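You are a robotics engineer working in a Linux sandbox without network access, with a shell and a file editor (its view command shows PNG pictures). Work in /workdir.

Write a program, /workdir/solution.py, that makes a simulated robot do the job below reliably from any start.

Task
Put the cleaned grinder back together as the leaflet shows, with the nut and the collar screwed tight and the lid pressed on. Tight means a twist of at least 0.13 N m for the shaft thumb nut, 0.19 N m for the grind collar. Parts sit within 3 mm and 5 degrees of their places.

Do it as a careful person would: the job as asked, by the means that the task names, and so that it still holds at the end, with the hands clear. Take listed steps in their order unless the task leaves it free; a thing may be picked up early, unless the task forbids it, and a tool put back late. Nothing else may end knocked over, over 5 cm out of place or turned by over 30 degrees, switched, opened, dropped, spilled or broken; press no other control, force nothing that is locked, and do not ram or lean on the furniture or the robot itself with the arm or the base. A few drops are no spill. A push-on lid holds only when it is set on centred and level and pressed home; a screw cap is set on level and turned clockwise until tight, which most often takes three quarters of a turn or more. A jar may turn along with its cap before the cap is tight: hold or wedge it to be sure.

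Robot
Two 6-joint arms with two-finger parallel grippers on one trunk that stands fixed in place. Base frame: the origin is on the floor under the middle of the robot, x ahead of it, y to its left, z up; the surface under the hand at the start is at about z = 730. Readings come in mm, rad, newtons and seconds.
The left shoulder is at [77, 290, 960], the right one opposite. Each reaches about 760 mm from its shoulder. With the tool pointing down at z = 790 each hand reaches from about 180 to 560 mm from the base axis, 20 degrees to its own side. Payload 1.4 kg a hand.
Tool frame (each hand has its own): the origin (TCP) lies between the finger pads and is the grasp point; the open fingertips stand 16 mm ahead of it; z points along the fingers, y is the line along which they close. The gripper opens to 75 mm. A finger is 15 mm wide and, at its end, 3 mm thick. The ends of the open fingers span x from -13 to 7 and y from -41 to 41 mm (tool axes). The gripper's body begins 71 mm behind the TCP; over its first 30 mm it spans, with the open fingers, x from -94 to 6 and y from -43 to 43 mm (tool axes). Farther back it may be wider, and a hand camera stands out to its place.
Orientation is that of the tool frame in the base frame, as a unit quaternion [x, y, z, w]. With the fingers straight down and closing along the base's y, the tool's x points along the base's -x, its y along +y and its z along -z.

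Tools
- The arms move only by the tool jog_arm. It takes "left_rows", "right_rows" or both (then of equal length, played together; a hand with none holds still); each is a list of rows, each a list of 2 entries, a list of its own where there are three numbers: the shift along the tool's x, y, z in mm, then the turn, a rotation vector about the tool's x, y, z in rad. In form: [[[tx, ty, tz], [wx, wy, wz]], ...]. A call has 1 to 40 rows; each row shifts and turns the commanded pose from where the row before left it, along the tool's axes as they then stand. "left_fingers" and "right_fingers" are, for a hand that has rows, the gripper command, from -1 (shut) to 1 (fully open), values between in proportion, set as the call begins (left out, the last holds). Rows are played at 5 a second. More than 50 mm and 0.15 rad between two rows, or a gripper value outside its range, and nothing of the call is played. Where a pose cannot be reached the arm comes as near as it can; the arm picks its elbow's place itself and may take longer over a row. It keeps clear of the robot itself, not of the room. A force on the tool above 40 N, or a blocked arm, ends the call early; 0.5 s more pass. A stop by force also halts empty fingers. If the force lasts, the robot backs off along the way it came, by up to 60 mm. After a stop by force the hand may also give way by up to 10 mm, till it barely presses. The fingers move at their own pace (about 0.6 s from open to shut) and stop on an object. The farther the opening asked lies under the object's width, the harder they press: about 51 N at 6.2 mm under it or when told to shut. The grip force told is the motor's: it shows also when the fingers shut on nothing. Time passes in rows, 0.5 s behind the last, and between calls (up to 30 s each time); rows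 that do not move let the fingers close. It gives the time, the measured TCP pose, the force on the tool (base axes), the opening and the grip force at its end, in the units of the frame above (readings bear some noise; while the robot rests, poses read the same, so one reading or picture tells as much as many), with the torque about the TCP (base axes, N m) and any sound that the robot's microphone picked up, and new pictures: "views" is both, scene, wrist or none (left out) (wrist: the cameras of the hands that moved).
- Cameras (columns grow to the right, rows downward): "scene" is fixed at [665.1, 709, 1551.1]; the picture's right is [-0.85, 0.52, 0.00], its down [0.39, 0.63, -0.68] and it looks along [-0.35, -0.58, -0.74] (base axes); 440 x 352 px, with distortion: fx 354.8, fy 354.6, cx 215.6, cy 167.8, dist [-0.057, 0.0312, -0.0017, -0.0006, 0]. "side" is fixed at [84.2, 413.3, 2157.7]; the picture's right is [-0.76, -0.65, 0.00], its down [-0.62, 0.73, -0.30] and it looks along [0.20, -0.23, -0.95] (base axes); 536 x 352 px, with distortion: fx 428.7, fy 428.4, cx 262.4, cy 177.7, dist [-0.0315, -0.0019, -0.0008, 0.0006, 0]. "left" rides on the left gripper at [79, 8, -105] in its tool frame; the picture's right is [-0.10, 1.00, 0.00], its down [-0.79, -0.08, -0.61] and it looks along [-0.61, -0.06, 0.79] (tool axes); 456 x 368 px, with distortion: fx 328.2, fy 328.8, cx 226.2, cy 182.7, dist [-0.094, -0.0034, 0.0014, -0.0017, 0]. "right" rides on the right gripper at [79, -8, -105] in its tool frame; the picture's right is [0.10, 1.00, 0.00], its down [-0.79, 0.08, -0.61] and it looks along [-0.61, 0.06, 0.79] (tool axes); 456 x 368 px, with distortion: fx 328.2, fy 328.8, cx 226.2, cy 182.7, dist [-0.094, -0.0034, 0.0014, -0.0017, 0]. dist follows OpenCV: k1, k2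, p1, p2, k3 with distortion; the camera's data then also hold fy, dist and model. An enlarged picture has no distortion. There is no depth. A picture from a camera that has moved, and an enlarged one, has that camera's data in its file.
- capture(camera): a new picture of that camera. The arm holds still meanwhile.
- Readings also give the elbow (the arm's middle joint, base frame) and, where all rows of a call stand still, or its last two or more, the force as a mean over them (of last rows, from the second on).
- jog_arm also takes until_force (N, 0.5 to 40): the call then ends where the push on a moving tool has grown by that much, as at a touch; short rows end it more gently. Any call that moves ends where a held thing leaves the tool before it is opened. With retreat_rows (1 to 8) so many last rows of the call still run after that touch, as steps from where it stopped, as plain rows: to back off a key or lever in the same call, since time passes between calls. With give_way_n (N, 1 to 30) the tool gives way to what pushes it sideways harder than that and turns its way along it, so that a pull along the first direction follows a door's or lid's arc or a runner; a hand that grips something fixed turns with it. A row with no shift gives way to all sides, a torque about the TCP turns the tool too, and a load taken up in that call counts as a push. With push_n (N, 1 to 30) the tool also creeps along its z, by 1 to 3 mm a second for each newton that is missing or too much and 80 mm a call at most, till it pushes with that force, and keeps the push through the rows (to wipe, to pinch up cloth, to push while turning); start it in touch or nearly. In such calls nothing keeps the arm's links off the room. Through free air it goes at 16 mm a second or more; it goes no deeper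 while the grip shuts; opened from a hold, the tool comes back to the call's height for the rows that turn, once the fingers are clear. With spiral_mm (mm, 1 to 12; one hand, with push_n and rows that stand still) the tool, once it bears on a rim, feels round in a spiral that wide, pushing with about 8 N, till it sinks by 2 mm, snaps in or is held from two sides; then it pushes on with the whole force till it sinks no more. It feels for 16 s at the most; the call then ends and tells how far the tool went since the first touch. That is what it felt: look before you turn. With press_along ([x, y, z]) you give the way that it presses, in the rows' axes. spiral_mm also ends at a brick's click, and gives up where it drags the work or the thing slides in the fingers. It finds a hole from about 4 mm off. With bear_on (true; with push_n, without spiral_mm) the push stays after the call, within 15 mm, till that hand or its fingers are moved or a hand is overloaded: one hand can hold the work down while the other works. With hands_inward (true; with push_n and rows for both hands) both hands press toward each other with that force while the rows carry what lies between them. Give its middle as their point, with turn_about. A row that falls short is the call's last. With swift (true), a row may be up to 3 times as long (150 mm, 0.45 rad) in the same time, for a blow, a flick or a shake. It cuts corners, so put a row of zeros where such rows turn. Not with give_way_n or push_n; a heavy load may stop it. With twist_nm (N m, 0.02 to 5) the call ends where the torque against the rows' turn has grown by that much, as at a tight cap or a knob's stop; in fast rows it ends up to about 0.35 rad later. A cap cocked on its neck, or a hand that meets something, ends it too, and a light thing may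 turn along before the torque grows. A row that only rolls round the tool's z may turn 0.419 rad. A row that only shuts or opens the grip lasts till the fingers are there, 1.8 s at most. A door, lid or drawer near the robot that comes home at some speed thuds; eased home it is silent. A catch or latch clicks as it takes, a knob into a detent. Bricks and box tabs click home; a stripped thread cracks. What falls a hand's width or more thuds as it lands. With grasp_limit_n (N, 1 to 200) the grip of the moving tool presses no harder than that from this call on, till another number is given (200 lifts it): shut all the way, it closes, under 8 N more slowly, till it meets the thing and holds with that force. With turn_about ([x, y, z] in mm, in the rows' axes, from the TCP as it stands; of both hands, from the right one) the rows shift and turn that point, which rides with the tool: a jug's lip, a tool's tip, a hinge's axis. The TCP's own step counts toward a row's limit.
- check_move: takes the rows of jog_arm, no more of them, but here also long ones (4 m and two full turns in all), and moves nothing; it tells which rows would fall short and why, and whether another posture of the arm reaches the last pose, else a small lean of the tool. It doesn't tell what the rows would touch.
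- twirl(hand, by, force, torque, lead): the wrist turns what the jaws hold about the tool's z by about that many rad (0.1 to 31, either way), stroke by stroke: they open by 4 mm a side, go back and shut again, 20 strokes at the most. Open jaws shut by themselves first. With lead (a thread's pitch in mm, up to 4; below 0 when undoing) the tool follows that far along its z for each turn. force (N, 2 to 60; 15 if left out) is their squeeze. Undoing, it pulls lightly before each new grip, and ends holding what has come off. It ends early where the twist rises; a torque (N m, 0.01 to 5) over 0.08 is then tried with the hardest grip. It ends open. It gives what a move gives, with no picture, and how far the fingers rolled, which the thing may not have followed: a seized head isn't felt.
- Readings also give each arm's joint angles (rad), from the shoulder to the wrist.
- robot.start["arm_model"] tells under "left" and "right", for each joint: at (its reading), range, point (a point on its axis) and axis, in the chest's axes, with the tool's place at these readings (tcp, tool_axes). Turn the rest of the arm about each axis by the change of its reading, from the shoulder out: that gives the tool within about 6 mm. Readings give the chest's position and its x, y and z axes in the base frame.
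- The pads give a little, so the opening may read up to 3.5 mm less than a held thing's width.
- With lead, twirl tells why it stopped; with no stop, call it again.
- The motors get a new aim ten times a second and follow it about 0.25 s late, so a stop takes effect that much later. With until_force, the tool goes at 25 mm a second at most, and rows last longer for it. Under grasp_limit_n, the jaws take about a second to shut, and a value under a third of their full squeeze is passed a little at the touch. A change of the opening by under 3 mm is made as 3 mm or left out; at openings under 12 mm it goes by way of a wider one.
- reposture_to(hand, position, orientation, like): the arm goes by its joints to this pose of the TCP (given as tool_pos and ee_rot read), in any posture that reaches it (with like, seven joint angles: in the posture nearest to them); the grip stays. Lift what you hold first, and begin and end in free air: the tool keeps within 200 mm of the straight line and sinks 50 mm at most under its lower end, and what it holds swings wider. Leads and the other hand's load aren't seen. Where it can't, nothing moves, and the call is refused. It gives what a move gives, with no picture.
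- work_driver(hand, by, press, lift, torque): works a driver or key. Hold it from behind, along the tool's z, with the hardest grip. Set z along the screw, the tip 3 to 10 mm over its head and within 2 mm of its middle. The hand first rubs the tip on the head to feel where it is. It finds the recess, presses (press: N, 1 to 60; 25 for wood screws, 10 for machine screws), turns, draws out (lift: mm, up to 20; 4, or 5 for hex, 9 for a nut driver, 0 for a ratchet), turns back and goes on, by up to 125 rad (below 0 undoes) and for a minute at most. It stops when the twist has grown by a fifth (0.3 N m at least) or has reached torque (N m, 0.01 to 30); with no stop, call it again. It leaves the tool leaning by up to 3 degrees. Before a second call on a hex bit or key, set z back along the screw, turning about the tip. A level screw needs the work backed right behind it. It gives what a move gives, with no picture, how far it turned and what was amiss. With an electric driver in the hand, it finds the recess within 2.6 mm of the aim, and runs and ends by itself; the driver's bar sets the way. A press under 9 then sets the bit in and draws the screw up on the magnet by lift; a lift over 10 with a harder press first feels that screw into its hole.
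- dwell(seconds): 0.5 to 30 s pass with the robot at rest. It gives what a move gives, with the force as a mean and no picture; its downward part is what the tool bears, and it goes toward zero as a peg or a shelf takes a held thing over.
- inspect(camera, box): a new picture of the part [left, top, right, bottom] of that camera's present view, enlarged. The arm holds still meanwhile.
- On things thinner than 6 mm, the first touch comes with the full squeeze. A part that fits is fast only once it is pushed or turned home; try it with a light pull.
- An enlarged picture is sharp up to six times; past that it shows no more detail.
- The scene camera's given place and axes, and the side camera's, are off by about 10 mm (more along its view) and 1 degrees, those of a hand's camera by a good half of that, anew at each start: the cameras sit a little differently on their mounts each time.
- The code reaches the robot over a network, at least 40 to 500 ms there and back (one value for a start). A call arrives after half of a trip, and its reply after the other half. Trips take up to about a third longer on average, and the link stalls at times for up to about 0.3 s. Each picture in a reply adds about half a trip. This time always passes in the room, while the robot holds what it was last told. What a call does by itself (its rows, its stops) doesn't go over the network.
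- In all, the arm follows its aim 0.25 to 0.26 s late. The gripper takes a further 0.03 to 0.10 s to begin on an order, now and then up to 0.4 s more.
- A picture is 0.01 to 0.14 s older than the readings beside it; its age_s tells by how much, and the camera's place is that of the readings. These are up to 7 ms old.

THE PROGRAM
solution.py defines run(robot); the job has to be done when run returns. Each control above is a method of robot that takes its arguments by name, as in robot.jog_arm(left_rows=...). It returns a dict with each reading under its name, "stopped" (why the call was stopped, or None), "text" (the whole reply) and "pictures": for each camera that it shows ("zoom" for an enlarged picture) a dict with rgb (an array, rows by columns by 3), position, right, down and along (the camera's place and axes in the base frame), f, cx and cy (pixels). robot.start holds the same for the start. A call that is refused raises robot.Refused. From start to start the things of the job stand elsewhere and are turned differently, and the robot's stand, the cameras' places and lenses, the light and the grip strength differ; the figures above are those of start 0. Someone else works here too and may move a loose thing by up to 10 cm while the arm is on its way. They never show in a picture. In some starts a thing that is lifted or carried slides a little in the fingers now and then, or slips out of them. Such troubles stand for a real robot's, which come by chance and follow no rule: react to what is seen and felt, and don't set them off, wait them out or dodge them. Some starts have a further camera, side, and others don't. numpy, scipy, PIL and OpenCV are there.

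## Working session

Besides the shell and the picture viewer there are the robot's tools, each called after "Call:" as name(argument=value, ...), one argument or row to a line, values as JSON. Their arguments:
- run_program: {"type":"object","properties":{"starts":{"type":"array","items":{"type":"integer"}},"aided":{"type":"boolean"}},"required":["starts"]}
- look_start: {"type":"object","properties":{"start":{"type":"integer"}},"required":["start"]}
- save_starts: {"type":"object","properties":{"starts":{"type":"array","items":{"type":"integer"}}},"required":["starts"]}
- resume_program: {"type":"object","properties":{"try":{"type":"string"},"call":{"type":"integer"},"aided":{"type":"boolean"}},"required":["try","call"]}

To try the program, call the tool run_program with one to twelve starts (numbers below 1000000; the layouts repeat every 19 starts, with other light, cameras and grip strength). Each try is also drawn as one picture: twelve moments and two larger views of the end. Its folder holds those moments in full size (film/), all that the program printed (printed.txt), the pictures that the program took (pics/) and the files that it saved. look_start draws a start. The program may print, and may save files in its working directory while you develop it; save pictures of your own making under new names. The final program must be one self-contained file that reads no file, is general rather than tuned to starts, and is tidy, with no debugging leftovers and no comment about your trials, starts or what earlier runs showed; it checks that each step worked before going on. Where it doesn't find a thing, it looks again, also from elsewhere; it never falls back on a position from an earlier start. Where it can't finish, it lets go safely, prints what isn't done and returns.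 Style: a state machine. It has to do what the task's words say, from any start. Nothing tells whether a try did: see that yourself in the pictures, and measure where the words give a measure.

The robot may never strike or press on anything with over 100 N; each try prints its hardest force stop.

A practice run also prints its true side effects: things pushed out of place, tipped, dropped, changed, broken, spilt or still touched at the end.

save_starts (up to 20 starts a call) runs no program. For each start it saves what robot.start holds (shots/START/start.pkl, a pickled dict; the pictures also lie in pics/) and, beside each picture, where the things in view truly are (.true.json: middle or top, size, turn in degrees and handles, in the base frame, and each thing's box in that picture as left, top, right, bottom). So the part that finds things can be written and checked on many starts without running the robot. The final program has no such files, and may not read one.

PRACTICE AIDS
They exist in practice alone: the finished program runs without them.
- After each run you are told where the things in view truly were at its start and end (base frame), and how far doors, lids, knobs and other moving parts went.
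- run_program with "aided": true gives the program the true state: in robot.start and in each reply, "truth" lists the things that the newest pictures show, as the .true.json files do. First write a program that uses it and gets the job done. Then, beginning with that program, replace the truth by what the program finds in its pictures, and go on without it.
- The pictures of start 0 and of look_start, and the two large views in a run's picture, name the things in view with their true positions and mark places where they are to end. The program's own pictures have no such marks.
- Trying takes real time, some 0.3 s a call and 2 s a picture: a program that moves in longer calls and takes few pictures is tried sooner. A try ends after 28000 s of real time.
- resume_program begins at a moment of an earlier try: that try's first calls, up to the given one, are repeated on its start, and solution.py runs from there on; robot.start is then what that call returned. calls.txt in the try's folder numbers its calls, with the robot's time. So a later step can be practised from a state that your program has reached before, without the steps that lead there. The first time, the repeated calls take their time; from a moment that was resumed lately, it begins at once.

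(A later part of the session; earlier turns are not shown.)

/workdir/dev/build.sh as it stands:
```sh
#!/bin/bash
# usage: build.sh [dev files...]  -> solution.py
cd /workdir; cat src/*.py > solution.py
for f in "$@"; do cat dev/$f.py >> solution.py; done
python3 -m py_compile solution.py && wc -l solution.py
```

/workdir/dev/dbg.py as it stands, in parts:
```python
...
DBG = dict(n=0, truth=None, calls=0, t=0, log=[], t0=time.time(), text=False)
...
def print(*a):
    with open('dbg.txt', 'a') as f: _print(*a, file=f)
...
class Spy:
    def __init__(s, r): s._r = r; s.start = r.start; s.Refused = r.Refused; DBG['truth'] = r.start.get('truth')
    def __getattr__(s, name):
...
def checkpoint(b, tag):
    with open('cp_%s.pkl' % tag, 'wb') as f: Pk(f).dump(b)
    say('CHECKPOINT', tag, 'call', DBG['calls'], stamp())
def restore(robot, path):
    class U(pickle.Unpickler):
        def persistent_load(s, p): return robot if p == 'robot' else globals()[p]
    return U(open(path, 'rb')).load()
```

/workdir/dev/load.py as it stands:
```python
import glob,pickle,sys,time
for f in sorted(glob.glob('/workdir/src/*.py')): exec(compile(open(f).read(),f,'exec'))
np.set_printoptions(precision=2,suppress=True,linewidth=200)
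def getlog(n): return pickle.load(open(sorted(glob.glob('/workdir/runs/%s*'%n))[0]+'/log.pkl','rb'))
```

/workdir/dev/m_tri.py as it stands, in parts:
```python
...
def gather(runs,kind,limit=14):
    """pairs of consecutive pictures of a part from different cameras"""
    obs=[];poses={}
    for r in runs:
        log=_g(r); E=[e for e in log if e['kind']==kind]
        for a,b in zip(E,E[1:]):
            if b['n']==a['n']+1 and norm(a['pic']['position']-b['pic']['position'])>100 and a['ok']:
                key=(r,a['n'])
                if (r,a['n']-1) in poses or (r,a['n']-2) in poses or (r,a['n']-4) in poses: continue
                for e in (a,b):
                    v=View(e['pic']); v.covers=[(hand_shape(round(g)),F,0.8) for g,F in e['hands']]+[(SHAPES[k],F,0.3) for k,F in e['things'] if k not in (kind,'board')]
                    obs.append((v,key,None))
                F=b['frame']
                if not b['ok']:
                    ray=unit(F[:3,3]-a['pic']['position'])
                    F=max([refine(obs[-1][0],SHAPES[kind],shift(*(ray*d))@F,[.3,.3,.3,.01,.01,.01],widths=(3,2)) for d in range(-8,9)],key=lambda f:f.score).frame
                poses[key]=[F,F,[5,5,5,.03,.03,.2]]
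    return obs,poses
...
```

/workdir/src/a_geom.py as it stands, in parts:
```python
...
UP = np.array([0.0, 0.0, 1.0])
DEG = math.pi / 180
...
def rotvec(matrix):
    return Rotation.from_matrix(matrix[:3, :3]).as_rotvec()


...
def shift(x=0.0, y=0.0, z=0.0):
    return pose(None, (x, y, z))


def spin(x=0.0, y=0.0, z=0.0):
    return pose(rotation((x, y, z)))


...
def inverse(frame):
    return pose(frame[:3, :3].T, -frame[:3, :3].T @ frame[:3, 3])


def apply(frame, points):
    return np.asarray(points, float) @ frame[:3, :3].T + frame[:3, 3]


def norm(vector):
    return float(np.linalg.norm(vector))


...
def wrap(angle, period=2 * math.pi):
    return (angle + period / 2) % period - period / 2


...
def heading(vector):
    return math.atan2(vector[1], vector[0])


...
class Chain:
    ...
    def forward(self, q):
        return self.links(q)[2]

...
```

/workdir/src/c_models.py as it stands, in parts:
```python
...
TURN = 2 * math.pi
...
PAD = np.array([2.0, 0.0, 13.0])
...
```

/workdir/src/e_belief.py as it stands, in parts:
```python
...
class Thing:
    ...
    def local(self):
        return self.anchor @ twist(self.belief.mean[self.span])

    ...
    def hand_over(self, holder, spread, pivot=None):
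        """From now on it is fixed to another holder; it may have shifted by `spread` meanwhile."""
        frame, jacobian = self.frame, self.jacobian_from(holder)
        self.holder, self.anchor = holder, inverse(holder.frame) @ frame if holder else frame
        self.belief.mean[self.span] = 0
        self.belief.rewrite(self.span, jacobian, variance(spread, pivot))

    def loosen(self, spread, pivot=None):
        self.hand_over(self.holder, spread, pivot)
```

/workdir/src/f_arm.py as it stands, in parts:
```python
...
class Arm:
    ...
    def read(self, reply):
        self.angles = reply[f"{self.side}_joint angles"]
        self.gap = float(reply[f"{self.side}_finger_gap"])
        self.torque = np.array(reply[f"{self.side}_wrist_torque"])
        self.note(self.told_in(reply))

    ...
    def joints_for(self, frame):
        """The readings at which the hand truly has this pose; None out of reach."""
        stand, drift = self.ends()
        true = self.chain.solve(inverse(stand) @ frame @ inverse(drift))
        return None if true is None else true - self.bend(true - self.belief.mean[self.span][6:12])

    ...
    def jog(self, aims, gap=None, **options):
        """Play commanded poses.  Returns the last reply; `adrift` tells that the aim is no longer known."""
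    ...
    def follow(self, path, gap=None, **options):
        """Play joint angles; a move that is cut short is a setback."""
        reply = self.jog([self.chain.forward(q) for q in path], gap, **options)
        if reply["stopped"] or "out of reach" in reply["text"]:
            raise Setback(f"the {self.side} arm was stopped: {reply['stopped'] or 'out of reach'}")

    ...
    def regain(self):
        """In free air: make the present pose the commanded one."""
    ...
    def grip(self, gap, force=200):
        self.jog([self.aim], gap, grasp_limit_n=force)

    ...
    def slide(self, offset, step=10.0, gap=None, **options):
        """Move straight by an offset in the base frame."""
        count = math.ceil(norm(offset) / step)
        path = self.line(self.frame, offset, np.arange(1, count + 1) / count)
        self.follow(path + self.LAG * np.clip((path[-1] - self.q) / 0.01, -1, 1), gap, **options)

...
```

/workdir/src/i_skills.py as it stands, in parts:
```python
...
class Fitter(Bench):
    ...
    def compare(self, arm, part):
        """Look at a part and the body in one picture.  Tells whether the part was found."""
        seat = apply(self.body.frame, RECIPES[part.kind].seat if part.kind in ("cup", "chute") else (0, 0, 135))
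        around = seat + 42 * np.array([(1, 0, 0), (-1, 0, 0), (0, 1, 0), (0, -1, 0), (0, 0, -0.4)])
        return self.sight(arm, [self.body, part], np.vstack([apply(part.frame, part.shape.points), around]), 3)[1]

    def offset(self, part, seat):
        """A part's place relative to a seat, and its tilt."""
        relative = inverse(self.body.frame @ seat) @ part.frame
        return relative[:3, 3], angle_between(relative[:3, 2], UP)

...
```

Call:
run_program(
  starts=[11],
)

```text
start 11: the program ran to its end; ended at 64 s after 49 calls; force stops 0; side effects: none; picture: runs/023_start11/film.png
truly, at the start (base frame, mm): blue grinder body middle [377.0, -5.0, 827.0], turned -90.0 degrees; catch cup middle [352.0, 194.0, 769.0], turned -95.0 degrees; grinder chute middle [494.0, -8.0, 757.0], turned 177.0 degrees; brass sweeper middle [221.0, 369.0, 741.0], turned 139.0 degrees; cone burr middle [314.0, 322.0, 748.0], turned -79.0 degrees; white spacer middle [380.0, 370.0, 750.0], turned -90.0 degrees; carrier spring middle [339.0, 262.0, 747.0], turned -48.0 degrees; carrier spring middle [455.0, 119.0, 747.0], turned 48.0 degrees; carrier spring middle [389.0, 141.0, 747.0], turned -172.0 degrees; red burr carrier middle [482.0, 179.0, 752.0], turned -169.0 degrees; ring burr middle [492.0, 410.0, 751.0], turned -111.0 degrees; orange bean guard middle [227.0, -267.0, 751.0], turned 127.0 degrees; blue hopper middle [357.0, -307.0, 758.0], turned -165.0 degrees; rubber bellows middle [435.0, -216.0, 759.0], turned 87.0 degrees; shaft thumb nut middle [222.0, 292.0, 736.0], turned -46.0 degrees; grind collar middle [328.0, -134.0, 762.0], turned -72.0 degrees
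truly, at the end (base frame, mm): blue grinder body middle [377.0, -5.0, 827.0], turned -90.0 degrees; catch cup middle [352.0, 194.0, 769.0], turned -95.0 degrees; grinder chute middle [494.0, -8.0, 757.0], turned 177.0 degrees; brass sweeper middle [221.0, 369.0, 741.0], turned 139.0 degrees; cone burr middle [314.0, 322.0, 748.0], turned -79.0 degrees; white spacer middle [380.0, 370.0, 750.0], turned -90.0 degrees; carrier spring middle [339.0, 262.0, 747.0], turned -48.0 degrees; carrier spring middle [455.0, 119.0, 747.0], turned 48.0 degrees; carrier spring middle [389.0, 141.0, 747.0], turned -172.0 degrees; red burr carrier middle [482.0, 179.0, 752.0], turned -169.0 degrees; ring burr middle [492.0, 410.0, 751.0], turned -111.0 degrees; orange bean guard middle [227.0, -267.0, 751.0], turned 127.0 degrees; blue hopper middle [357.0, -307.0, 758.0], turned -165.0 degrees; rubber bellows middle [435.0, -216.0, 759.0], turned 87.0 degrees; shaft thumb nut middle [222.0, 292.0, 736.0], turned -46.0 degrees; grind collar middle [328.0, -134.0, 762.0], turned -72.0 degrees
[c49 t64 r45]
```

```bash
cd /workdir; sed -n 3,40p runs/023_start11/dbg.txt | cut -c1-175; python3 - <<'E'
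import re,numpy as np
t=open('/workdir/runs/023_start11/dbg.txt').read()
m=[np.linalg.norm(np.array(x.split(),float)) for x in re.findall(r'miss \[(.*?)\]',t)]
print(np.round(np.array(m).reshape(-1,5),2))
E
```

```text
   glide miss [ 0.59 -0.69  1.07] bias [ 0.47 -0.55  0.85]
 err [  1.54  -8.88  11.29 -12.93   4.32   3.06] lag [  3.54 -13.22  16.84 -16.14   7.32   6.06]
   creep dcmd [  1.54  -8.88  11.29 -12.93   4.32   3.06] dq [  1.05 -13.66  21.39 -20.98   6.38   7.74] lag [ 4.03 -8.44  6.74 -8.09  5.26  1.39] miss [-0.08 -0.4   0.47]
   creep dcmd [  0.49  16.76 -21.38  18.75  -9.72  -8.46] dq [ 1.71  5.66 -5.47  5.43 -2.84 -6.16] lag [ 2.8   2.32 -8.64  5.02 -1.62 -0.92] miss [0.75 0.25 1.57]
   creep dcmd [-5.76 -6.06 -4.64  2.62  4.8   4.8 ] dq [ 0.61 -4.02 -0.3   1.37  4.31  6.4 ] lag [ -3.57  -0.07 -12.42   6.05  -1.14  -2.52] miss [ 2.02  1.26 -0.23]
   creep dcmd [-5.84  6.74 -4.34  1.24 -3.54 -4.92] dq [ -6.42   2.66 -19.22  11.27  -3.7   -4.04] lag [-3.    3.67  3.02 -4.2  -0.97 -3.4 ] miss [-0.5   0.18 -4.02]
   glide miss [-0.78 -1.07  0.01] bias [-0.15 -1.4   0.86]
 err [  2.75  -7.39  12.68 -10.9    0.58   3.7 ] lag [ 1.78 -7.04  7.   -7.57  3.64  6.91]
   creep dcmd [  2.75  -7.39  12.68 -10.9    0.58   3.7 ] dq [  3.32 -11.58  19.86 -15.89   4.54   8.36] lag [ 1.22 -2.86 -0.18 -2.59 -0.32  2.25] miss [ 0.25 -0.25  0.  ]
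   creep dcmd [ -3.76  10.58 -11.54  10.18  -3.96  -9.31] dq [-3.84 -0.02  1.76  1.36 -4.83 -6.96] lag [  1.3    7.41 -12.94   6.03   0.56  -0.1 ] miss [-0.07 -1.67  0.49]
   creep dcmd [ 2.96  4.21 -8.94  3.63  0.88  4.8 ] dq [  1.49   3.95 -13.11   6.35  -0.82   0.9 ] lag [ 2.78  7.33 -8.22  3.09  2.25  3.81] miss [-0.67 -0.6  -1.19]
   creep dcmd [ 2.45  0.   15.83 -8.    1.69  1.41] dq [ 1.16  1.12  8.33 -6.61  1.52  1.66] lag [ 4.07  5.87 -0.16  1.49  2.43  3.56] miss [-0.41 -0.46  1.41]
   glide miss [0.21 0.87 0.25] bias [ 0.01 -0.71  1.06]
 err [ -1.05 -11.49  18.64 -13.75   2.29   1.45] lag [  3.5  -10.67  12.14 -10.08   5.95   6.9 ]
   creep dcmd [ -6.14 -11.49  18.64 -13.75   2.29   1.45] dq [ -5.09  -8.44  14.55 -12.32  -0.47  -0.56] lag [  2.45 -13.71  16.22 -11.51   8.7    8.9 ] miss [-1.17 -0.71  0.2
   creep dcmd [ 3.68 -3.05  4.08 -1.43  2.75  2.  ] dq [ 5.33 -7.12 12.05 -7.67 11.22  5.68] lag [ 0.8  -9.98  8.8  -5.48  0.24  5.22] miss [ 0.17 -0.14  0.24]
   creep dcmd [ -5.15  17.58 -21.3   14.32 -11.1  -11.3 ] dq [ -1.27   7.44 -18.65  14.51  -8.63  -4.56] lag [-3.08 -0.17  6.69 -5.87 -2.23 -1.52] miss [ 1.11  1.43 -1.26]
   creep dcmd [-4.01 -3.37 10.69 -8.27  0.    4.8 ] dq [-3.06  1.05 10.86 -9.29  0.92  1.31] lag [-4.04 -4.93  7.06 -5.07 -3.15  1.97] miss [0.12 0.33 1.95]
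   glide miss [ 1.1  -0.68 -0.08] bias [ 0.88 -0.54 -0.06]
 err [ 1.73  2.34 -2.42 -1.15 -1.4   2.23] lag [ 2.91  6.15  2.87 -4.25  1.6   5.23]
   creep dcmd [ 1.73  2.34 -9.29 -1.15 -5.4   2.23] dq [-0.05  5.46 -4.81 -0.6  -3.48  4.4 ] lag [ 4.69  3.03 -1.61 -4.8  -0.33  3.06] miss [-0.29 -0.1   0.33]
   creep dcmd [ 1.84 -9.15  7.71 -0.55  4.8  -7.63] dq [ 4.64 -0.35 -0.65  1.    4.16 -3.89] lag [ 1.89 -5.97  7.04 -6.45  0.31 -0.68] miss [-0.41  0.5   0.13]
   creep dcmd [-7.03 -2.77  3.04 -1.55 -4.8   4.8 ] dq [-2.82 -5.57  5.7  -2.05 -1.9   3.37] lag [-2.32 -3.37  4.66 -6.04 -2.59  0.75] miss [ 0.5   1.06 -0.18]
   creep dcmd [ -3.53   9.56 -11.61   9.03   0.    -4.8 ] dq [-2.63 -0.76  0.76  1.82  0.99 -4.71] lag [-3.23  6.76 -7.43  1.08 -3.58  0.66] miss [ 1.28  0.19 -0.18]
   glide miss [ 0.45 -1.03 -0.47] bias [ 1.24 -1.36 -0.44]
 err [ 2.83  2.76 -1.   -1.08 -1.45  1.34] lag [ 3.15  9.39  0.93 -3.55  2.14  6.59]
   creep dcmd [ 2.83  2.76 -5.93 -1.08 -5.99  1.34] dq [ 2.37  5.08 -1.71  2.63 -1.57  2.73] lag [ 3.62  7.07 -3.29 -7.26 -2.29  5.21] miss [1.04 0.07 0.52]
   creep dcmd [  0.47 -12.4    7.71  -3.72   0.    -8.99] dq [ 2.49 -2.94  2.5  -7.55  0.41 -1.76] lag [ 1.6  -2.58  2.21 -3.53 -2.7  -2.02] miss [-0.27  0.72  0.13]
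   creep dcmd [-6.16  6.59 -8.29  9.85 -0.3   4.8 ] dq [-2.32  2.81 -0.75  1.74 -2.72 -1.86] lag [-2.24  1.02 -5.03  4.49 -0.29  4.64] miss [0.24 1.21 0.73]
   creep dcmd [-3.2  -6.21 -1.03  2.09  5.1   2.24] dq [-6.8  -0.66 -9.85 12.53 -0.81  1.33] lag [ 1.36 -4.72  4.08 -6.03  5.63  5.54] miss [-0.69 -1.23 -1.16]
   glide miss [-0.12  0.95 -0.78] bias [ 1.15 -0.61 -1.06]
 err [-0.94 -0.08  4.82 -7.91  3.9  -1.23] lag [  5.43   8.63   6.1  -11.65   8.29   7.05]
   creep dcmd [ -7.96   0.     4.82  -7.91   3.9  -10.68] dq [ -2.95   2.81   5.47 -10.2    5.25  -3.69] lag [ 0.42  5.81  5.45 -9.36  6.94  0.06] miss [ 0.33 -0.38  0.82]
   creep dcmd [  0.   -11.71 -10.39  14.15 -10.69   2.46] dq [ 0.77 -2.82 -1.56  6.19 -4.08 -0.65] lag [-0.35 -3.27 -3.09 -1.49  0.33  3.17] miss [ 0.61  0.66 -0.08]
   creep dcmd [-0.98  0.    7.71 -3.89  2.73  3.11] dq [ 0.06 -2.97  2.06 -2.81  2.63  3.61] lag [-1.39 -0.49  2.85 -2.67  0.42  2.67] miss [ 0.3   0.55 -0.48]
   creep dcmd [-1.73  6.79 -8.29 -1.08  0.   -5.57] dq [-1.09  0.96 -1.56 -1.44 -0.22 -1.11] lag [-2.04  5.14 -3.59 -2.41  0.64 -1.79] miss [-0.51  0.27 -0.57]
   glide miss [ 1.21 -0.14 -0.01] bias [ 0.97 -0.12 -0.01]
 err [-1.38  0.92  0.09 -4.75 -0.82  1.02] lag [ 1.32  4.67  5.54 -7.94  2.18  4.02]
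[[1.4  0.62 1.76 2.39 4.05]
 [1.32 0.35 1.74 1.49 1.54]
 [0.93 1.39 0.33 2.21 1.98]
 [1.3  0.45 0.66 1.19 1.31]
 [1.22 1.16 0.78 1.43 1.83]
 [1.24 0.96 0.9  0.79 0.81]
 [1.22 1.51 2.4  0.61 1.91]
 [2.92 6.79 1.56 2.29 1.21]
 [0.85 0.68 2.87 1.24 2.84]]
```

View /workdir/tmp/a.png

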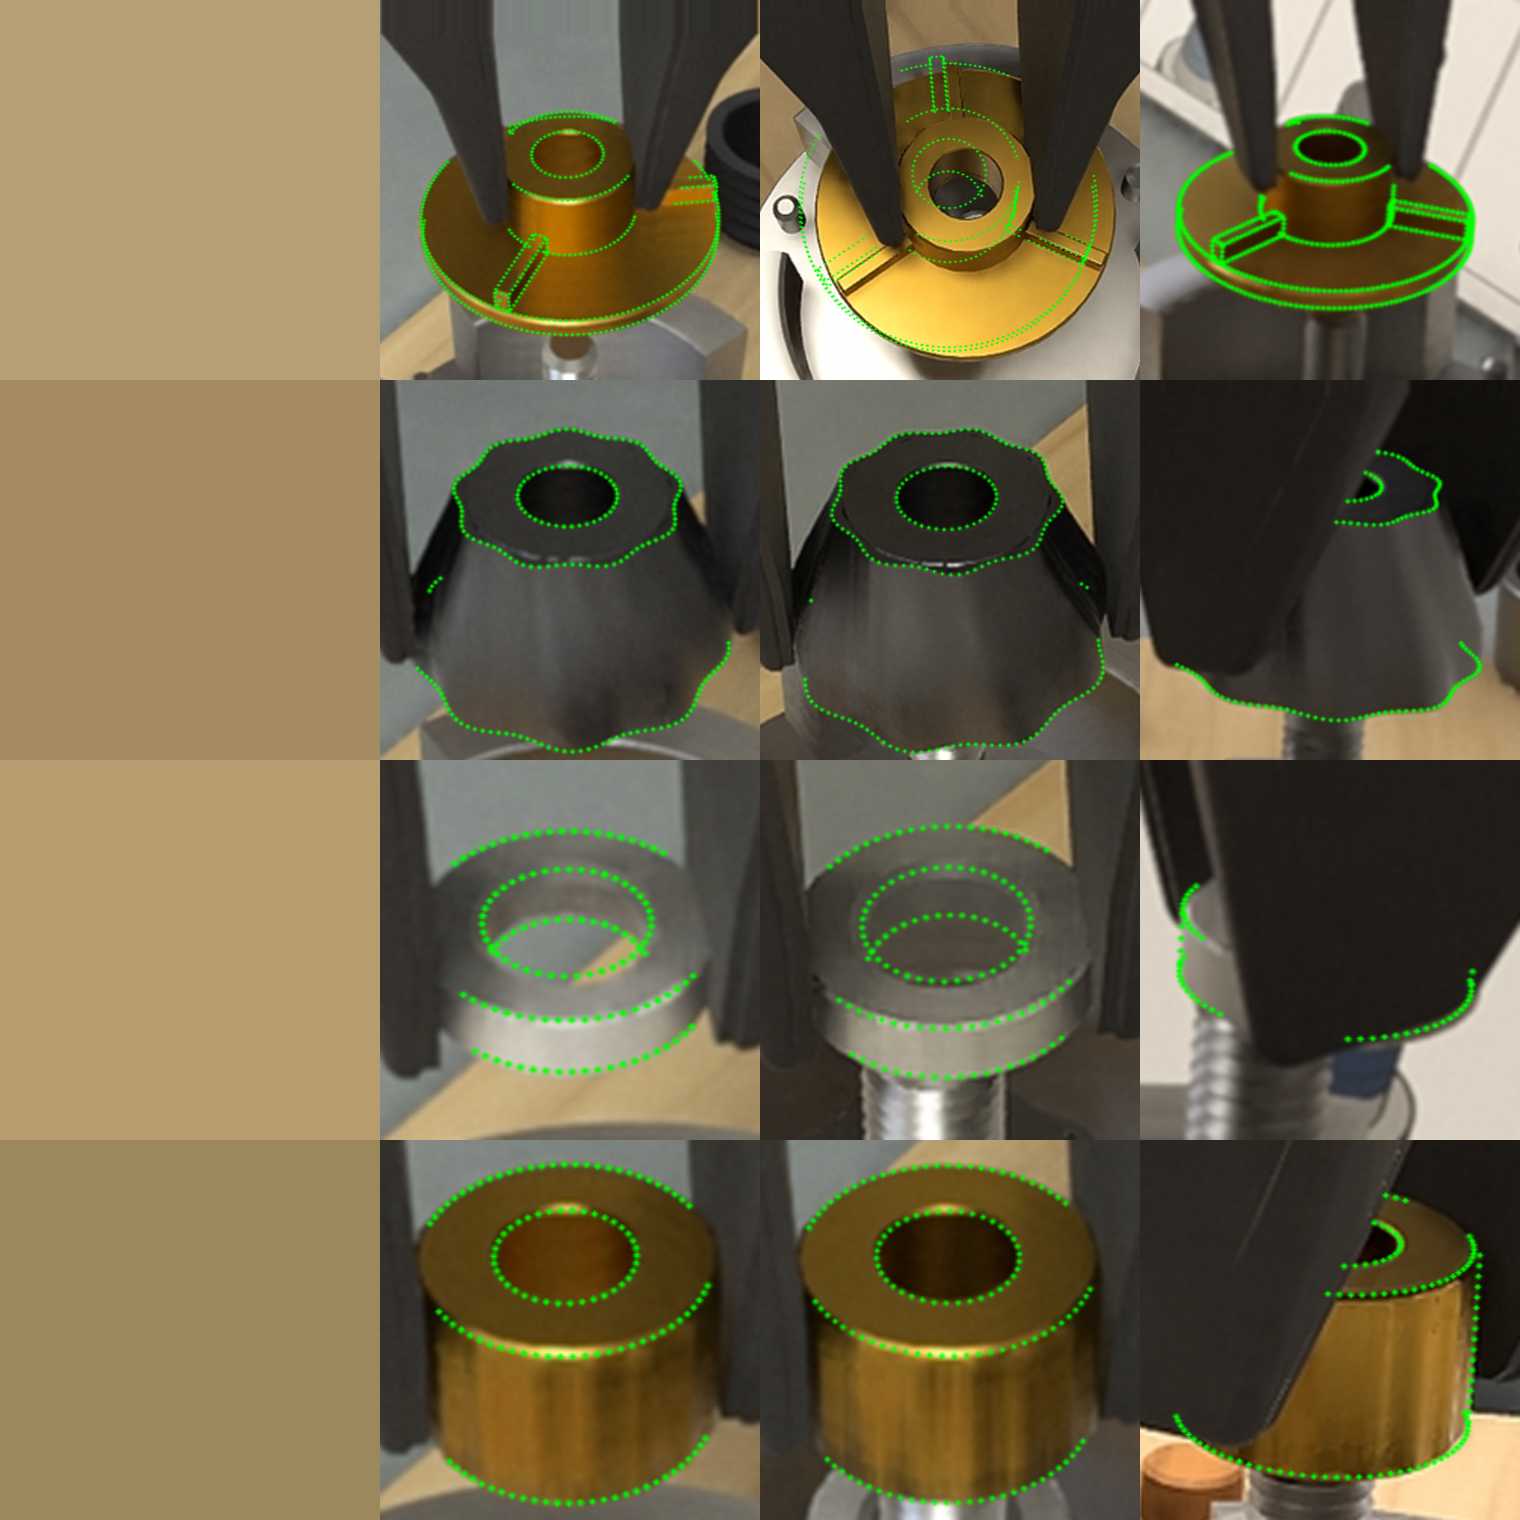

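```bash
cd /workdir; sed -i "s/norm(a\['pic'\]\['position'\]-b\['pic'\]\['position'\])>100 and a\['ok'\]/norm(a['pic']['position']-b['pic']['position'])>100 and a['ok'] and norm(a['frame'][:3,3]-b['frame'][:3,3])<6/" dev/m_tri.py
timeout 500 python3 dev/m_tri.py 022_start7,022_start11,021_start7,021_start11 sweeper cone spacer nut | grep -v scores
cat > dev/e_nut.py <<'E'

def work(robot):
    b = restore(robot, '/workdir/runs/022_start7/cp_nut.pkl'); L, R = b.arms; nut = b.T['nut'][0]; arm = L; DBG['text'] = True
    B = b.body.frame @ shift(z=163); way = B[:3, 2]
    def rep(tag):
        o = DBG['last']; rel = inverse(B) @ arm.frame
        print(tag, 'yaw %.1f' % (heading(rel[:3, 1]) / DEG), 'pad', apply(rel, PAD), 'lagturn', rotvec(arm.aim @ inverse(arm.told)) / DEG, 'lagpos', arm.aim[:3, 3] - arm.told[:3, 3], 'T', arm.torque, 'gap %.1f' % arm.gap, o.get('stopped'))
    G = inverse(B) @ arm.frame; G[:3, 3] -= apply(G, PAD) * (1, 1, 0); rep('start')
    def arc(a0, a1, z0, z1, n=None):
        n = n or max(2, math.ceil(abs(a1 - a0) / 0.11))
        return [arm.joints_for(B @ spin(z=a) @ shift(z=z) @ G) for a, z in zip(np.linspace(a0, a1, n + 1)[1:], np.linspace(z0, z1, n + 1)[1:])]
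    def z(): return apply(inverse(B) @ arm.frame, PAD)[2] - apply(G, PAD)[2]
    arm.follow(arc(0, 0, 0, -8)); rep('pressed')
    a = 0
    for k in range(9):
        z0 = z()
        o = arm.jog([arm.chain.forward(q) for q in arc(a, -0.7, z0 - 5, z0 - 6)], twist_nm=0.25); rep('turned')
        print('    ', [l for l in o['text'].split('\n') if not l.startswith(('left_', 'right_', 'chest', 'time', 'picture', 'truth', 'left joints', 'right joints'))][:3])
        stopped = o['stopped']
        z0 = z(); a = wrap(heading((inverse(B) @ arm.frame)[:3, 1]) - heading(G[:3, 1]))
        arm.grip(26); rep('open'); arm.load = None; nut.hand_over(b.body, (1, 1, 1.5, .03, .03, .1))
        b.compare(arm, nut); b.offset(nut, b.seat)
        if stopped: break
        z0 = nut.local[2, 3] - 163 + 7 - apply(G, PAD)[2]
        arm.follow(arc(a, 0.7, z0, z0)); rep('back'); a = 0.7
        arm.grip(0, 25); rep('shut')
    checkpoint(b, 'x')
E
dev/build.sh dbg e_common e_nut
```

```text
sweeper 16
ri=4.65(0.01) ro=19.91(0.01) t=2.43(0.02) rh=8.88(0.01) H=12.05(0.02) rl=19.63(0.02) w=0.92(0.01) h=5.20(0.02)
cone 12
ri=4.56(0.02) H=17.35(0.03) rb=14.91(0.02) ab=0.63(0.02) ph=3.13(0.05) rt=10.10(0.01) at=0.43(0.02)
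spacer 16
ri=4.56(0.02) ro=8.39(0.02) H=3.36(0.03)
nut 8
ri=4.22(0.02) ro=8.92(0.03) zc=11.60(1.00) rc=8.75(0.02) H=11.83(0.04)
1754 solution.py
```

Call:
resume_program(
  try="022_start7",
  call=132,
  aided=true,
)

```text
start 7: the program ran to its end; ended at 194 s after 0 calls; force stops 0; side effects: gr nut is still touched; picture: runs/024_start7/film.png
truly, at the start (base frame, mm): blue grinder body middle [313.0, -20.0, 827.0], turned -91.0 degrees; catch cup middle [318.0, 86.0, 769.0], turned -47.0 degrees; grinder chute middle [207.0, 203.0, 757.0], turned 138.0 degrees; brass sweeper middle [211.0, 424.0, 736.0], turned 117.0 degrees; cone burr middle [363.0, 276.0, 748.0], turned -31.0 degrees; white spacer middle [325.0, 355.0, 750.0], turned -91.0 degrees; carrier spring middle [417.0, 77.0, 747.0], turned -23.0 degrees; carrier spring middle [279.0, 237.0, 747.0], turned 149.0 degrees; carrier spring middle [391.0, 110.0, 747.0], turned 26.0 degrees; red burr carrier middle [349.0, 179.0, 752.0], turned -88.0 degrees; ring burr middle [348.0, 426.0, 741.0], turned -57.0 degrees; orange bean guard middle [182.0, -314.0, 755.0], turned -90.0 degrees; blue hopper middle [266.0, -391.0, 758.0], turned 19.0 degrees; rubber bellows middle [420.0, -240.0, 759.0], turned -74.0 degrees; shaft thumb nut middle [422.0, 291.0, 746.0], turned -173.0 degrees; grind collar middle [280.0, -165.0, 762.0], turned 176.0 degrees
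truly, at the end (base frame, mm): blue grinder body middle [313.0, -20.0, 827.0], turned -91.0 degrees; catch cup middle [318.0, 86.0, 769.0], turned -47.0 degrees; grinder chute middle [207.0, 203.0, 757.0], turned 138.0 degrees; brass sweeper middle [351.0, -21.0, 876.0], turned 103.0 degrees; cone burr middle [350.0, -20.0, 890.0], turned -73.0 degrees; white spacer middle [351.0, -20.0, 901.0], turned -150.0 degrees; carrier spring middle [417.0, 77.0, 747.0], turned -23.0 degrees; carrier spring middle [279.0, 237.0, 747.0], turned 149.0 degrees; carrier spring middle [391.0, 110.0, 747.0], turned 26.0 degrees; red burr carrier middle [349.0, 179.0, 752.0], turned -88.0 degrees; ring burr middle [348.0, 426.0, 741.0], turned -57.0 degrees; orange bean guard middle [182.0, -314.0, 755.0], turned -90.0 degrees; blue hopper middle [266.0, -391.0, 758.0], turned 19.0 degrees; rubber bellows middle [420.0, -240.0, 759.0], turned -74.0 degrees; shaft thumb nut middle [351.0, -21.0, 919.0], turned 141.0 degrees; grind collar middle [280.0, -165.0, 762.0], turned 176.0 degrees
Traceback (most recent call last):
  File "solution.py", line 1725, in run
    try: work(robot)
         ~~~~^^^^^^^
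  File "solution.py", line 1735, in work
    G = inverse(B) @ arm.frame; G[:3, 3] -= apply(G, PAD) * (1, 1, 0); rep('start')
                                                                       ~~~^^^^^^^^^
  File "solution.py", line 1733, in rep
    o = DBG['last']; rel = inverse(B) @ arm.frame
        ~~~^^^^^^^^
KeyError: 'last'

[c0 t0 r191]
```

```bash
cd /workdir; sed -i "s/DBG\['truth'\] = r.start.get('truth')/DBG['truth'] = r.start.get('truth'); DBG['last'] = r.start/" dev/dbg.py; dev/build.sh dbg e_common e_nut
```

```text
1754 solution.py
```

Call:
resume_program(
  try="022_start7",
  call=132,
  aided=true,
)

```text
start 7: the program ran to its end; ended at 283 s after 46 calls; force stops 0; side effects: gr nut is still touched; picture: runs/025_start7/film.png
truly, at the start (base frame, mm): blue grinder body middle [313.0, -20.0, 827.0], turned -91.0 degrees; catch cup middle [318.0, 86.0, 769.0], turned -47.0 degrees; grinder chute middle [207.0, 203.0, 757.0], turned 138.0 degrees; brass sweeper middle [211.0, 424.0, 736.0], turned 117.0 degrees; cone burr middle [363.0, 276.0, 748.0], turned -31.0 degrees; white spacer middle [325.0, 355.0, 750.0], turned -91.0 degrees; carrier spring middle [417.0, 77.0, 747.0], turned -23.0 degrees; carrier spring middle [279.0, 237.0, 747.0], turned 149.0 degrees; carrier spring middle [391.0, 110.0, 747.0], turned 26.0 degrees; red burr carrier middle [349.0, 179.0, 752.0], turned -88.0 degrees; ring burr middle [348.0, 426.0, 741.0], turned -57.0 degrees; orange bean guard middle [182.0, -314.0, 755.0], turned -90.0 degrees; blue hopper middle [266.0, -391.0, 758.0], turned 19.0 degrees; rubber bellows middle [420.0, -240.0, 759.0], turned -74.0 degrees; shaft thumb nut middle [422.0, 291.0, 746.0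], turned -173.0 degrees; grind collar middle [280.0, -165.0, 762.0], turned 176.0 degrees
truly, at the end (base frame, mm): blue grinder body middle [313.0, -20.0, 827.0], turned -91.0 degrees; catch cup middle [318.0, 86.0, 769.0], turned -47.0 degrees; grinder chute middle [207.0, 203.0, 757.0], turned 138.0 degrees; brass sweeper middle [351.0, -21.0, 876.0], turned 103.0 degrees; cone burr middle [350.0, -21.0, 890.0], turned -73.0 degrees; white spacer middle [351.0, -21.0, 901.0], turned -150.0 degrees; carrier spring middle [417.0, 77.0, 747.0], turned -23.0 degrees; red burr carrier middle [349.0, 179.0, 752.0], turned -88.0 degrees; ring burr middle [348.0, 426.0, 741.0], turned -57.0 degrees; orange bean guard middle [182.0, -314.0, 755.0], turned -90.0 degrees; blue hopper middle [266.0, -391.0, 758.0], turned 19.0 degrees; rubber bellows middle [420.0, -240.0, 759.0], turned -74.0 degrees; shaft thumb nut middle [351.0, -21.0, 914.0], turned -172.0 degrees; grind collar middle [280.0, -165.0, 762.0], turned 176.0 degrees; walnut bellows lid middle [369.0, -388.0, 749.0], turned -168.0 degrees; grinder parts board middle [336.0, -20.0, 749.0], turned -91.0 degrees
CHECKPOINT x call 46 [c46 t283 r155]
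[c46 t283 r155]
```

```bash
cd /workdir; cut -c1-230 runs/025_start7/dbg.txt | grep -v " body \|   grip "
```

```text
start yaw -139.2 pad [ 0.36 -0.04 16.25] lagturn [-0.11 -0.22  0.2 ] lagpos [-1.8   0.36  0.81] T [ 0.04  0.05 -0.05] gap 17.6 None
pressed yaw -139.2 pad [ 0.32 -1.18 15.34] lagturn [ 0.08 -0.02 -0.08] lagpos [ 0.16 -1.4  -7.13] T [-0.04  0.02 -0.02] gap 17.6 None
turned yaw -178.7 pad [ 0.29 -1.49 13.22] lagturn [ 0.39  0.15 -0.65] lagpos [ 0.37 -1.64 -3.88] T [0.07 0.12 0.04] gap 17.6 None
     []
open yaw -179.2 pad [-0.52 -1.43 12.02] lagturn [ 0.39  0.21 -0.17] lagpos [-0.43 -1.54 -2.68] T [0.03 0.03 0.07] gap 25.6 None
   pic1 l nut 0.73/140 moved(cam) [-1.4  1.9 -0.3] err [0.7 1.4 0.1] tilt 0.8/0
   offset [-0.12  0.04  7.15] tilt 0.8
back yaw -99.4 pad [-1.03  1.46 14.16] lagturn [0.42 0.07 0.36] lagpos [-0.43  0.75  0.05] T [ 0.01 -0.01 -0.04] gap 25.6 None
shut yaw -99.3 pad [-0.36 -1.05 14.05] lagturn [-0.48  0.17  0.15] lagpos [-0.03 -1.85  0.15] T [ 0.01  0.01 -0.05] gap 18.0 None
turned yaw -178.6 pad [-0.39 -1.28 13.63] lagturn [ 0.65  0.13 -0.57] lagpos [ 0.24 -0.87 -5.6 ] T [-0.01  0.    0.03] gap 17.6 None
     []
open yaw -178.7 pad [-0.74 -1.67 10.53] lagturn [ 0.32 -0.19 -0.53] lagpos [-0.16 -1.17 -2.5 ] T [ 0.01  0.01 -0.02] gap 25.6 None
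   pic2 l nut 0.72/140 moved(cam) [-0.2 -0.2  0.7] err [ 0.5  1.  -0.4] tilt 0.7/0
   offset [0.08 0.45 6.62] tilt 0.7
back yaw -99.4 pad [-0.4  -0.97 11.17] lagturn [0.09 0.02 0.31] lagpos [ 0.01 -0.9   2.31] T [0.05 0.01 0.01] gap 25.6 None
shut yaw -99.1 pad [-0.47 -1.67 10.88] lagturn [-0.1   0.15  0.06] lagpos [-0.09 -1.6   2.61] T [-0.01 -0.03  0.03] gap 17.6 None
turned yaw -178.6 pad [ 0.03 -1.09 10.13] lagturn [ 0.65  0.13 -0.73] lagpos [ 0.36 -0.99 -5.29] T [0.07 0.04 0.04] gap 17.6 None
     []
open yaw -179.2 pad [-0.84 -1.8   6.73] lagturn [ 0.41 -0.03 -0.05] lagpos [-0.54 -1.59 -1.89] T [-0.03  0.01  0.  ] gap 25.6 None
   pic3 l nut 0.78/140 moved(cam) [ 0.3 -0.2  0.6] err [ 0.7  0.6 -0.9] tilt 1.3/0
   offset [-0.23  0.55  6.09] tilt 1.3
back yaw -99.4 pad [-1.3  -1.03 10.29] lagturn [0.07 0.04 0.35] lagpos [-1.3  -0.86  2.72] T [-0.02 -0.04 -0.02] gap 25.6 None
shut yaw -99.3 pad [-0.87 -1.42 10.59] lagturn [-0.13  0.18  0.21] lagpos [-1.   -1.36  2.42] T [ 0.07 -0.03 -0.02] gap 18.0 None
turned yaw -178.7 pad [-1.04 -1.58 10.15] lagturn [ 0.73  0.08 -0.59] lagpos [-0.92 -1.62 -5.59] T [ 0.02 -0.12  0.04] gap 18.0 None
     []
open yaw -179.0 pad [-0.52 -1.25  7.13] lagturn [ 0.39 -0.2  -0.31] lagpos [-0.42 -1.22 -2.59] T [ 0.    0.06 -0.02] gap 26.0 None
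   pic4 l nut 0.74/140 moved(cam) [-0.1 -0.2  0.3] err [ 0.6  0.6 -0.3] tilt 1.6/0
   offset [-0.13  0.61  5.77] tilt 1.6
back yaw -99.4 pad [-1.23 -0.99  9.45] lagturn [-0.15  0.07  0.34] lagpos [-1.19 -0.86  3.45] T [ 0.01  0.01 -0.04] gap 26.0 None
shut yaw -99.4 pad [-1.14 -1.95  9.24] lagturn [-0.18 -0.16  0.35] lagpos [-0.99 -1.66  3.65] T [ 0.09  0.02 -0.03] gap 17.6 None
turned yaw -178.6 pad [-0.83 -1.76  8.83] lagturn [ 0.72  0.08 -0.7 ] lagpos [-0.86 -1.95 -5.6 ] T [0.06 0.05 0.02] gap 17.6 None
     []
open yaw -178.9 pad [-0.47 -1.97  4.41] lagturn [ 0.22 -0.37 -0.48] lagpos [-0.56 -2.05 -1.2 ] T [0.04 0.   0.01] gap 25.6 None
   pic5 l nut 0.80/140 moved(cam) [-0.1 -0.2  0.3] err [ 0.5  0.4 -0.6] tilt 1.9/0
   offset [0.02 0.72 5.44] tilt 1.9
back yaw -99.8 pad [-1.7  -1.33 10.76] lagturn [ 0.25 -0.08  0.7 ] lagpos [-1.81 -0.97  1.78] T [-0.04 -0.03 -0.02] gap 25.6 None
shut yaw -99.6 pad [-1.6  -1.72 10.87] lagturn [ 0.28 -0.08  0.47] lagpos [-1.71 -1.37  1.68] T [ 0.07 -0.03 -0.03] gap 18.0 None
turned yaw -179.0 pad [-0.39 -0.94  9.92] lagturn [ 0.64  0.05 -0.29] lagpos [-0.39 -1.11 -5.08] T [-0.05  0.01  0.02] gap 17.6 None
     []
open yaw -179.1 pad [-0.96 -1.01  8.11] lagturn [ 0.4  -0.18 -0.26] lagpos [-0.99 -1.11 -3.28] T [0.02 0.02 0.03] gap 25.6 None
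   pic6 l nut 0.78/140 moved(cam) [-0.1 -0.3  0.1] err [ 0.4  0.6 -0.8] tilt 2.1/0
   offset [0.11 0.6  5.2 ] tilt 2.1
back yaw -99.6 pad [-2.92 -0.46  9.8 ] lagturn [ 0.28 -0.07  0.5 ] lagpos [-3.    0.01  2.26] T [-0.02  0.04 -0.04] gap 25.6 None
shut yaw -99.3 pad [-2.81 -1.7   9.3 ] lagturn [ 0.08 -0.05  0.25] lagpos [-2.9  -1.19  2.76] T [ 0.05 -0.02  0.01] gap 18.0 None
turned yaw -178.9 pad [-1.35 -0.33  9.15] lagturn [ 0.79 -0.13 -0.43] lagpos [-1.37 -0.52 -5.89] T [ 0.   -0.03  0.05] gap 18.0 None
     []
open yaw -178.9 pad [-1.13 -0.11  9.15] lagturn [ 0.87 -0.21 -0.42] lagpos [-1.17 -0.32 -5.89] T [ 0.   -0.01  0.02] gap 26.0 None
   pic7 l nut 0.76/140 moved(cam) [ 0.1 -0.2  0.1] err [ 0.5  0.6 -1.1] tilt 2.0/0
   offset [0.06 0.56 4.96] tilt 2.0
back yaw -99.9 pad [-1.46  0.96 10.9 ] lagturn [ 0.43 -0.31  0.87] lagpos [-1.84  1.48  0.95] T [-0.02 -0.01 -0.04] gap 26.0 None
shut yaw -99.3 pad [-3.09 -1.16 11.13] lagturn [ 0.07 -0.05  0.25] lagpos [-3.44 -0.52  0.75] T [ 0.02  0.   -0.01] gap 17.6 None
turned yaw -179.0 pad [-1.65 -0.1  10.47] lagturn [ 0.78 -0.45 -0.39] lagpos [-1.71 -0.27 -5.39] T [ 0.   -0.02  0.05] gap 17.6 None
     []
open yaw -179.3 pad [-1.75 -0.24 10.67] lagturn [ 0.63 -0.4  -0.06] lagpos [-1.81 -0.37 -5.59] T [0.   0.03 0.  ] gap 25.6 None
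   pic8 l nut 0.76/140 moved(cam) [-0.  -0.2  0.3] err [ 0.6  0.5 -0.4] tilt 2.0/0
   offset [0.08 0.65 4.66] tilt 2.0
back yaw -99.5 pad [-2.85 -0.31 10.07] lagturn [ 0.39 -0.29  0.41] lagpos [-3.55  0.46  1.35] T [ 0.    0.04 -0.04] gap 25.6 None
shut yaw -99.4 pad [-2.95 -1.1   9.76] lagturn [-0.07 -0.24  0.37] lagpos [-3.65 -0.24  1.65] T [ 0.01 -0.07  0.  ] gap 18.0 None
turned yaw -179.0 pad [-1.52  0.08  9.01] lagturn [ 0.7  -0.53 -0.36] lagpos [-1.59 -0.06 -5.31] T [ 0.02 -0.1   0.08] gap 18.0 None
     []
open yaw -179.2 pad [-1.75 -0.51  7.92] lagturn [ 0.38 -0.33 -0.13] lagpos [-1.79 -0.56 -4.21] T [0.02 0.06 0.  ] gap 26.0 None
   pic9 l nut 0.75/140 moved(cam) [ 0.  -0.2  0.2] err [ 0.6  0.6 -0.6] tilt 2.1/0
   offset [0.05 0.63 4.36] tilt 2.1
back yaw -99.8 pad [-1.55 -0.72  9.98] lagturn [ 0.2  -0.52  0.76] lagpos [-2.09  0.05  1.19] T [-0.03 -0.03 -0.03] gap 26.0 None
shut yaw -99.6 pad [-2.59 -1.37 11.39] lagturn [ 0.02 -0.27  0.5 ] lagpos [-3.09 -0.55 -0.21] T [ 0.04 -0.06 -0.06] gap 18.0 None
CHECKPOINT x call 46 [c46 t283 r155]
[c46 t283 r155]
```

```bash
cd /workdir; tail -1 runs/025_start7/calls.txt; cat > dev/e_nut.py <<'E'

def work(robot):
    b = restore(robot, '/workdir/runs/025_start7/cp_x.pkl'); L, R = b.arms; nut = b.T['nut'][0]; arm = L; DBG['text'] = False
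    B = b.body.frame @ shift(z=163); way = B[:3, 2]
    def rep(tag):
        o = DBG['last']; rel = inverse(B) @ arm.frame
        print(tag, 'yaw %.1f' % (heading(rel[:3, 1]) / DEG), 'pad', apply(rel, PAD), 'lagturn', rotvec(arm.aim @ inverse(arm.told)) / DEG, 'T', arm.torque, 'gap %.1f' % arm.gap, o.get('stopped'))
    G = inverse(B) @ arm.frame; G[:3, 3] -= apply(G, PAD); G = spin(z=-0.7) @ G; rep('start')
    def arc(a0, a1, z):
        n = max(2, math.ceil(abs(a1 - a0) / 0.14))
        p = np.array([arm.joints_for(B @ spin(z=a) @ shift(z=z) @ G) for a in np.linspace(a0, a1, n + 1)])
        return (p + arm.LAG * np.clip(np.gradient(p, axis=0) / 0.004, -1, 1))[1:]
    def angle(): return wrap(heading((inverse(B) @ arm.frame)[:3, 1]) - heading(G[:3, 1]))
    z = 4.6 + 7.5; tight = 0
    for k in range(16):
        a0 = angle()
        o = arm.jog([arm.chain.forward(q) for q in arc(a0, -1.0, z)], twist_nm=0.25); rep('turned')
        z -= 1.25 * (a0 - angle()) / TURN
        if o['stopped']:
            print(o['text'][-700:]); tight += 1
            checkpoint(b, 'tight%d' % tight)
        arm.grip(27); arm.regain()
        if o['stopped'] or k % 5 == 4:
            nut.loosen((.5, .5, 1.5, .01, .01, .1)); b.compare(arm, nut); b.compare(R, nut); b.offset(nut, b.seat)
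        if tight == 2: break
        arm.follow(arc(angle(), 1.0, z)); rep('back')
        arm.grip(0, 25)
    arm.slide(UP * 40)
    checkpoint(b, 'x')
E
dev/build.sh dbg e_common e_nut
```

```text
178 283.4 s jog_arm
1756 solution.py
```

Call:
resume_program(
  try="025_start7",
  call=178,
  aided=true,
)

```text
start 7: the program ran to its end; ended at 455 s after 74 calls; force stops 0; side effects: gr nut is still touched; picture: runs/026_start7/film.png
truly, at the start (base frame, mm): blue grinder body middle [313.0, -20.0, 827.0], turned -91.0 degrees; catch cup middle [318.0, 86.0, 769.0], turned -47.0 degrees; grinder chute middle [207.0, 203.0, 757.0], turned 138.0 degrees; brass sweeper middle [211.0, 424.0, 736.0], turned 117.0 degrees; cone burr middle [363.0, 276.0, 748.0], turned -31.0 degrees; white spacer middle [325.0, 355.0, 750.0], turned -91.0 degrees; carrier spring middle [417.0, 77.0, 747.0], turned -23.0 degrees; carrier spring middle [279.0, 237.0, 747.0], turned 149.0 degrees; carrier spring middle [391.0, 110.0, 747.0], turned 26.0 degrees; red burr carrier middle [349.0, 179.0, 752.0], turned -88.0 degrees; ring burr middle [348.0, 426.0, 741.0], turned -57.0 degrees; orange bean guard middle [182.0, -314.0, 755.0], turned -90.0 degrees; blue hopper middle [266.0, -391.0, 758.0], turned 19.0 degrees; rubber bellows middle [420.0, -240.0, 759.0], turned -74.0 degrees; shaft thumb nut middle [422.0, 291.0, 746.0], turned -173.0 degrees; grind collar middle [280.0, -165.0, 762.0], turned 176.0 degrees
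truly, at the end (base frame, mm): blue grinder body middle [313.0, -20.0, 827.0], turned -91.0 degrees; catch cup middle [318.0, 86.0, 769.0], turned -47.0 degrees; grinder chute middle [207.0, 203.0, 757.0], turned 138.0 degrees; brass sweeper middle [351.0, -21.0, 876.0], turned 103.0 degrees; cone burr middle [350.0, -21.0, 890.0], turned -74.0 degrees; white spacer middle [351.0, -21.0, 901.0], turned -153.0 degrees; carrier spring middle [417.0, 77.0, 747.0], turned -23.0 degrees; red burr carrier middle [349.0, 179.0, 752.0], turned -88.0 degrees; ring burr middle [348.0, 426.0, 741.0], turned -57.0 degrees; blue hopper middle [266.0, -391.0, 758.0], turned 19.0 degrees; rubber bellows middle [420.0, -240.0, 759.0], turned -74.0 degrees; shaft thumb nut middle [351.0, -21.0, 909.0], turned 130.0 degrees; grind collar middle [280.0, -165.0, 762.0], turned 176.0 degrees; walnut bellows lid middle [369.0, -388.0, 749.0], turned -168.0 degrees; grinder parts board middle [336.0, -20.0, 749.0], turned -91.0 degrees; grinder leaflet middle [653.0, 115.0, 863.0], turned -86.0 degrees
CHECKPOINT tight1 call 57 [c57 t420 r393]
CHECKPOINT x call 74 [c74 t455 r455]
[c74 t455 r455]
```

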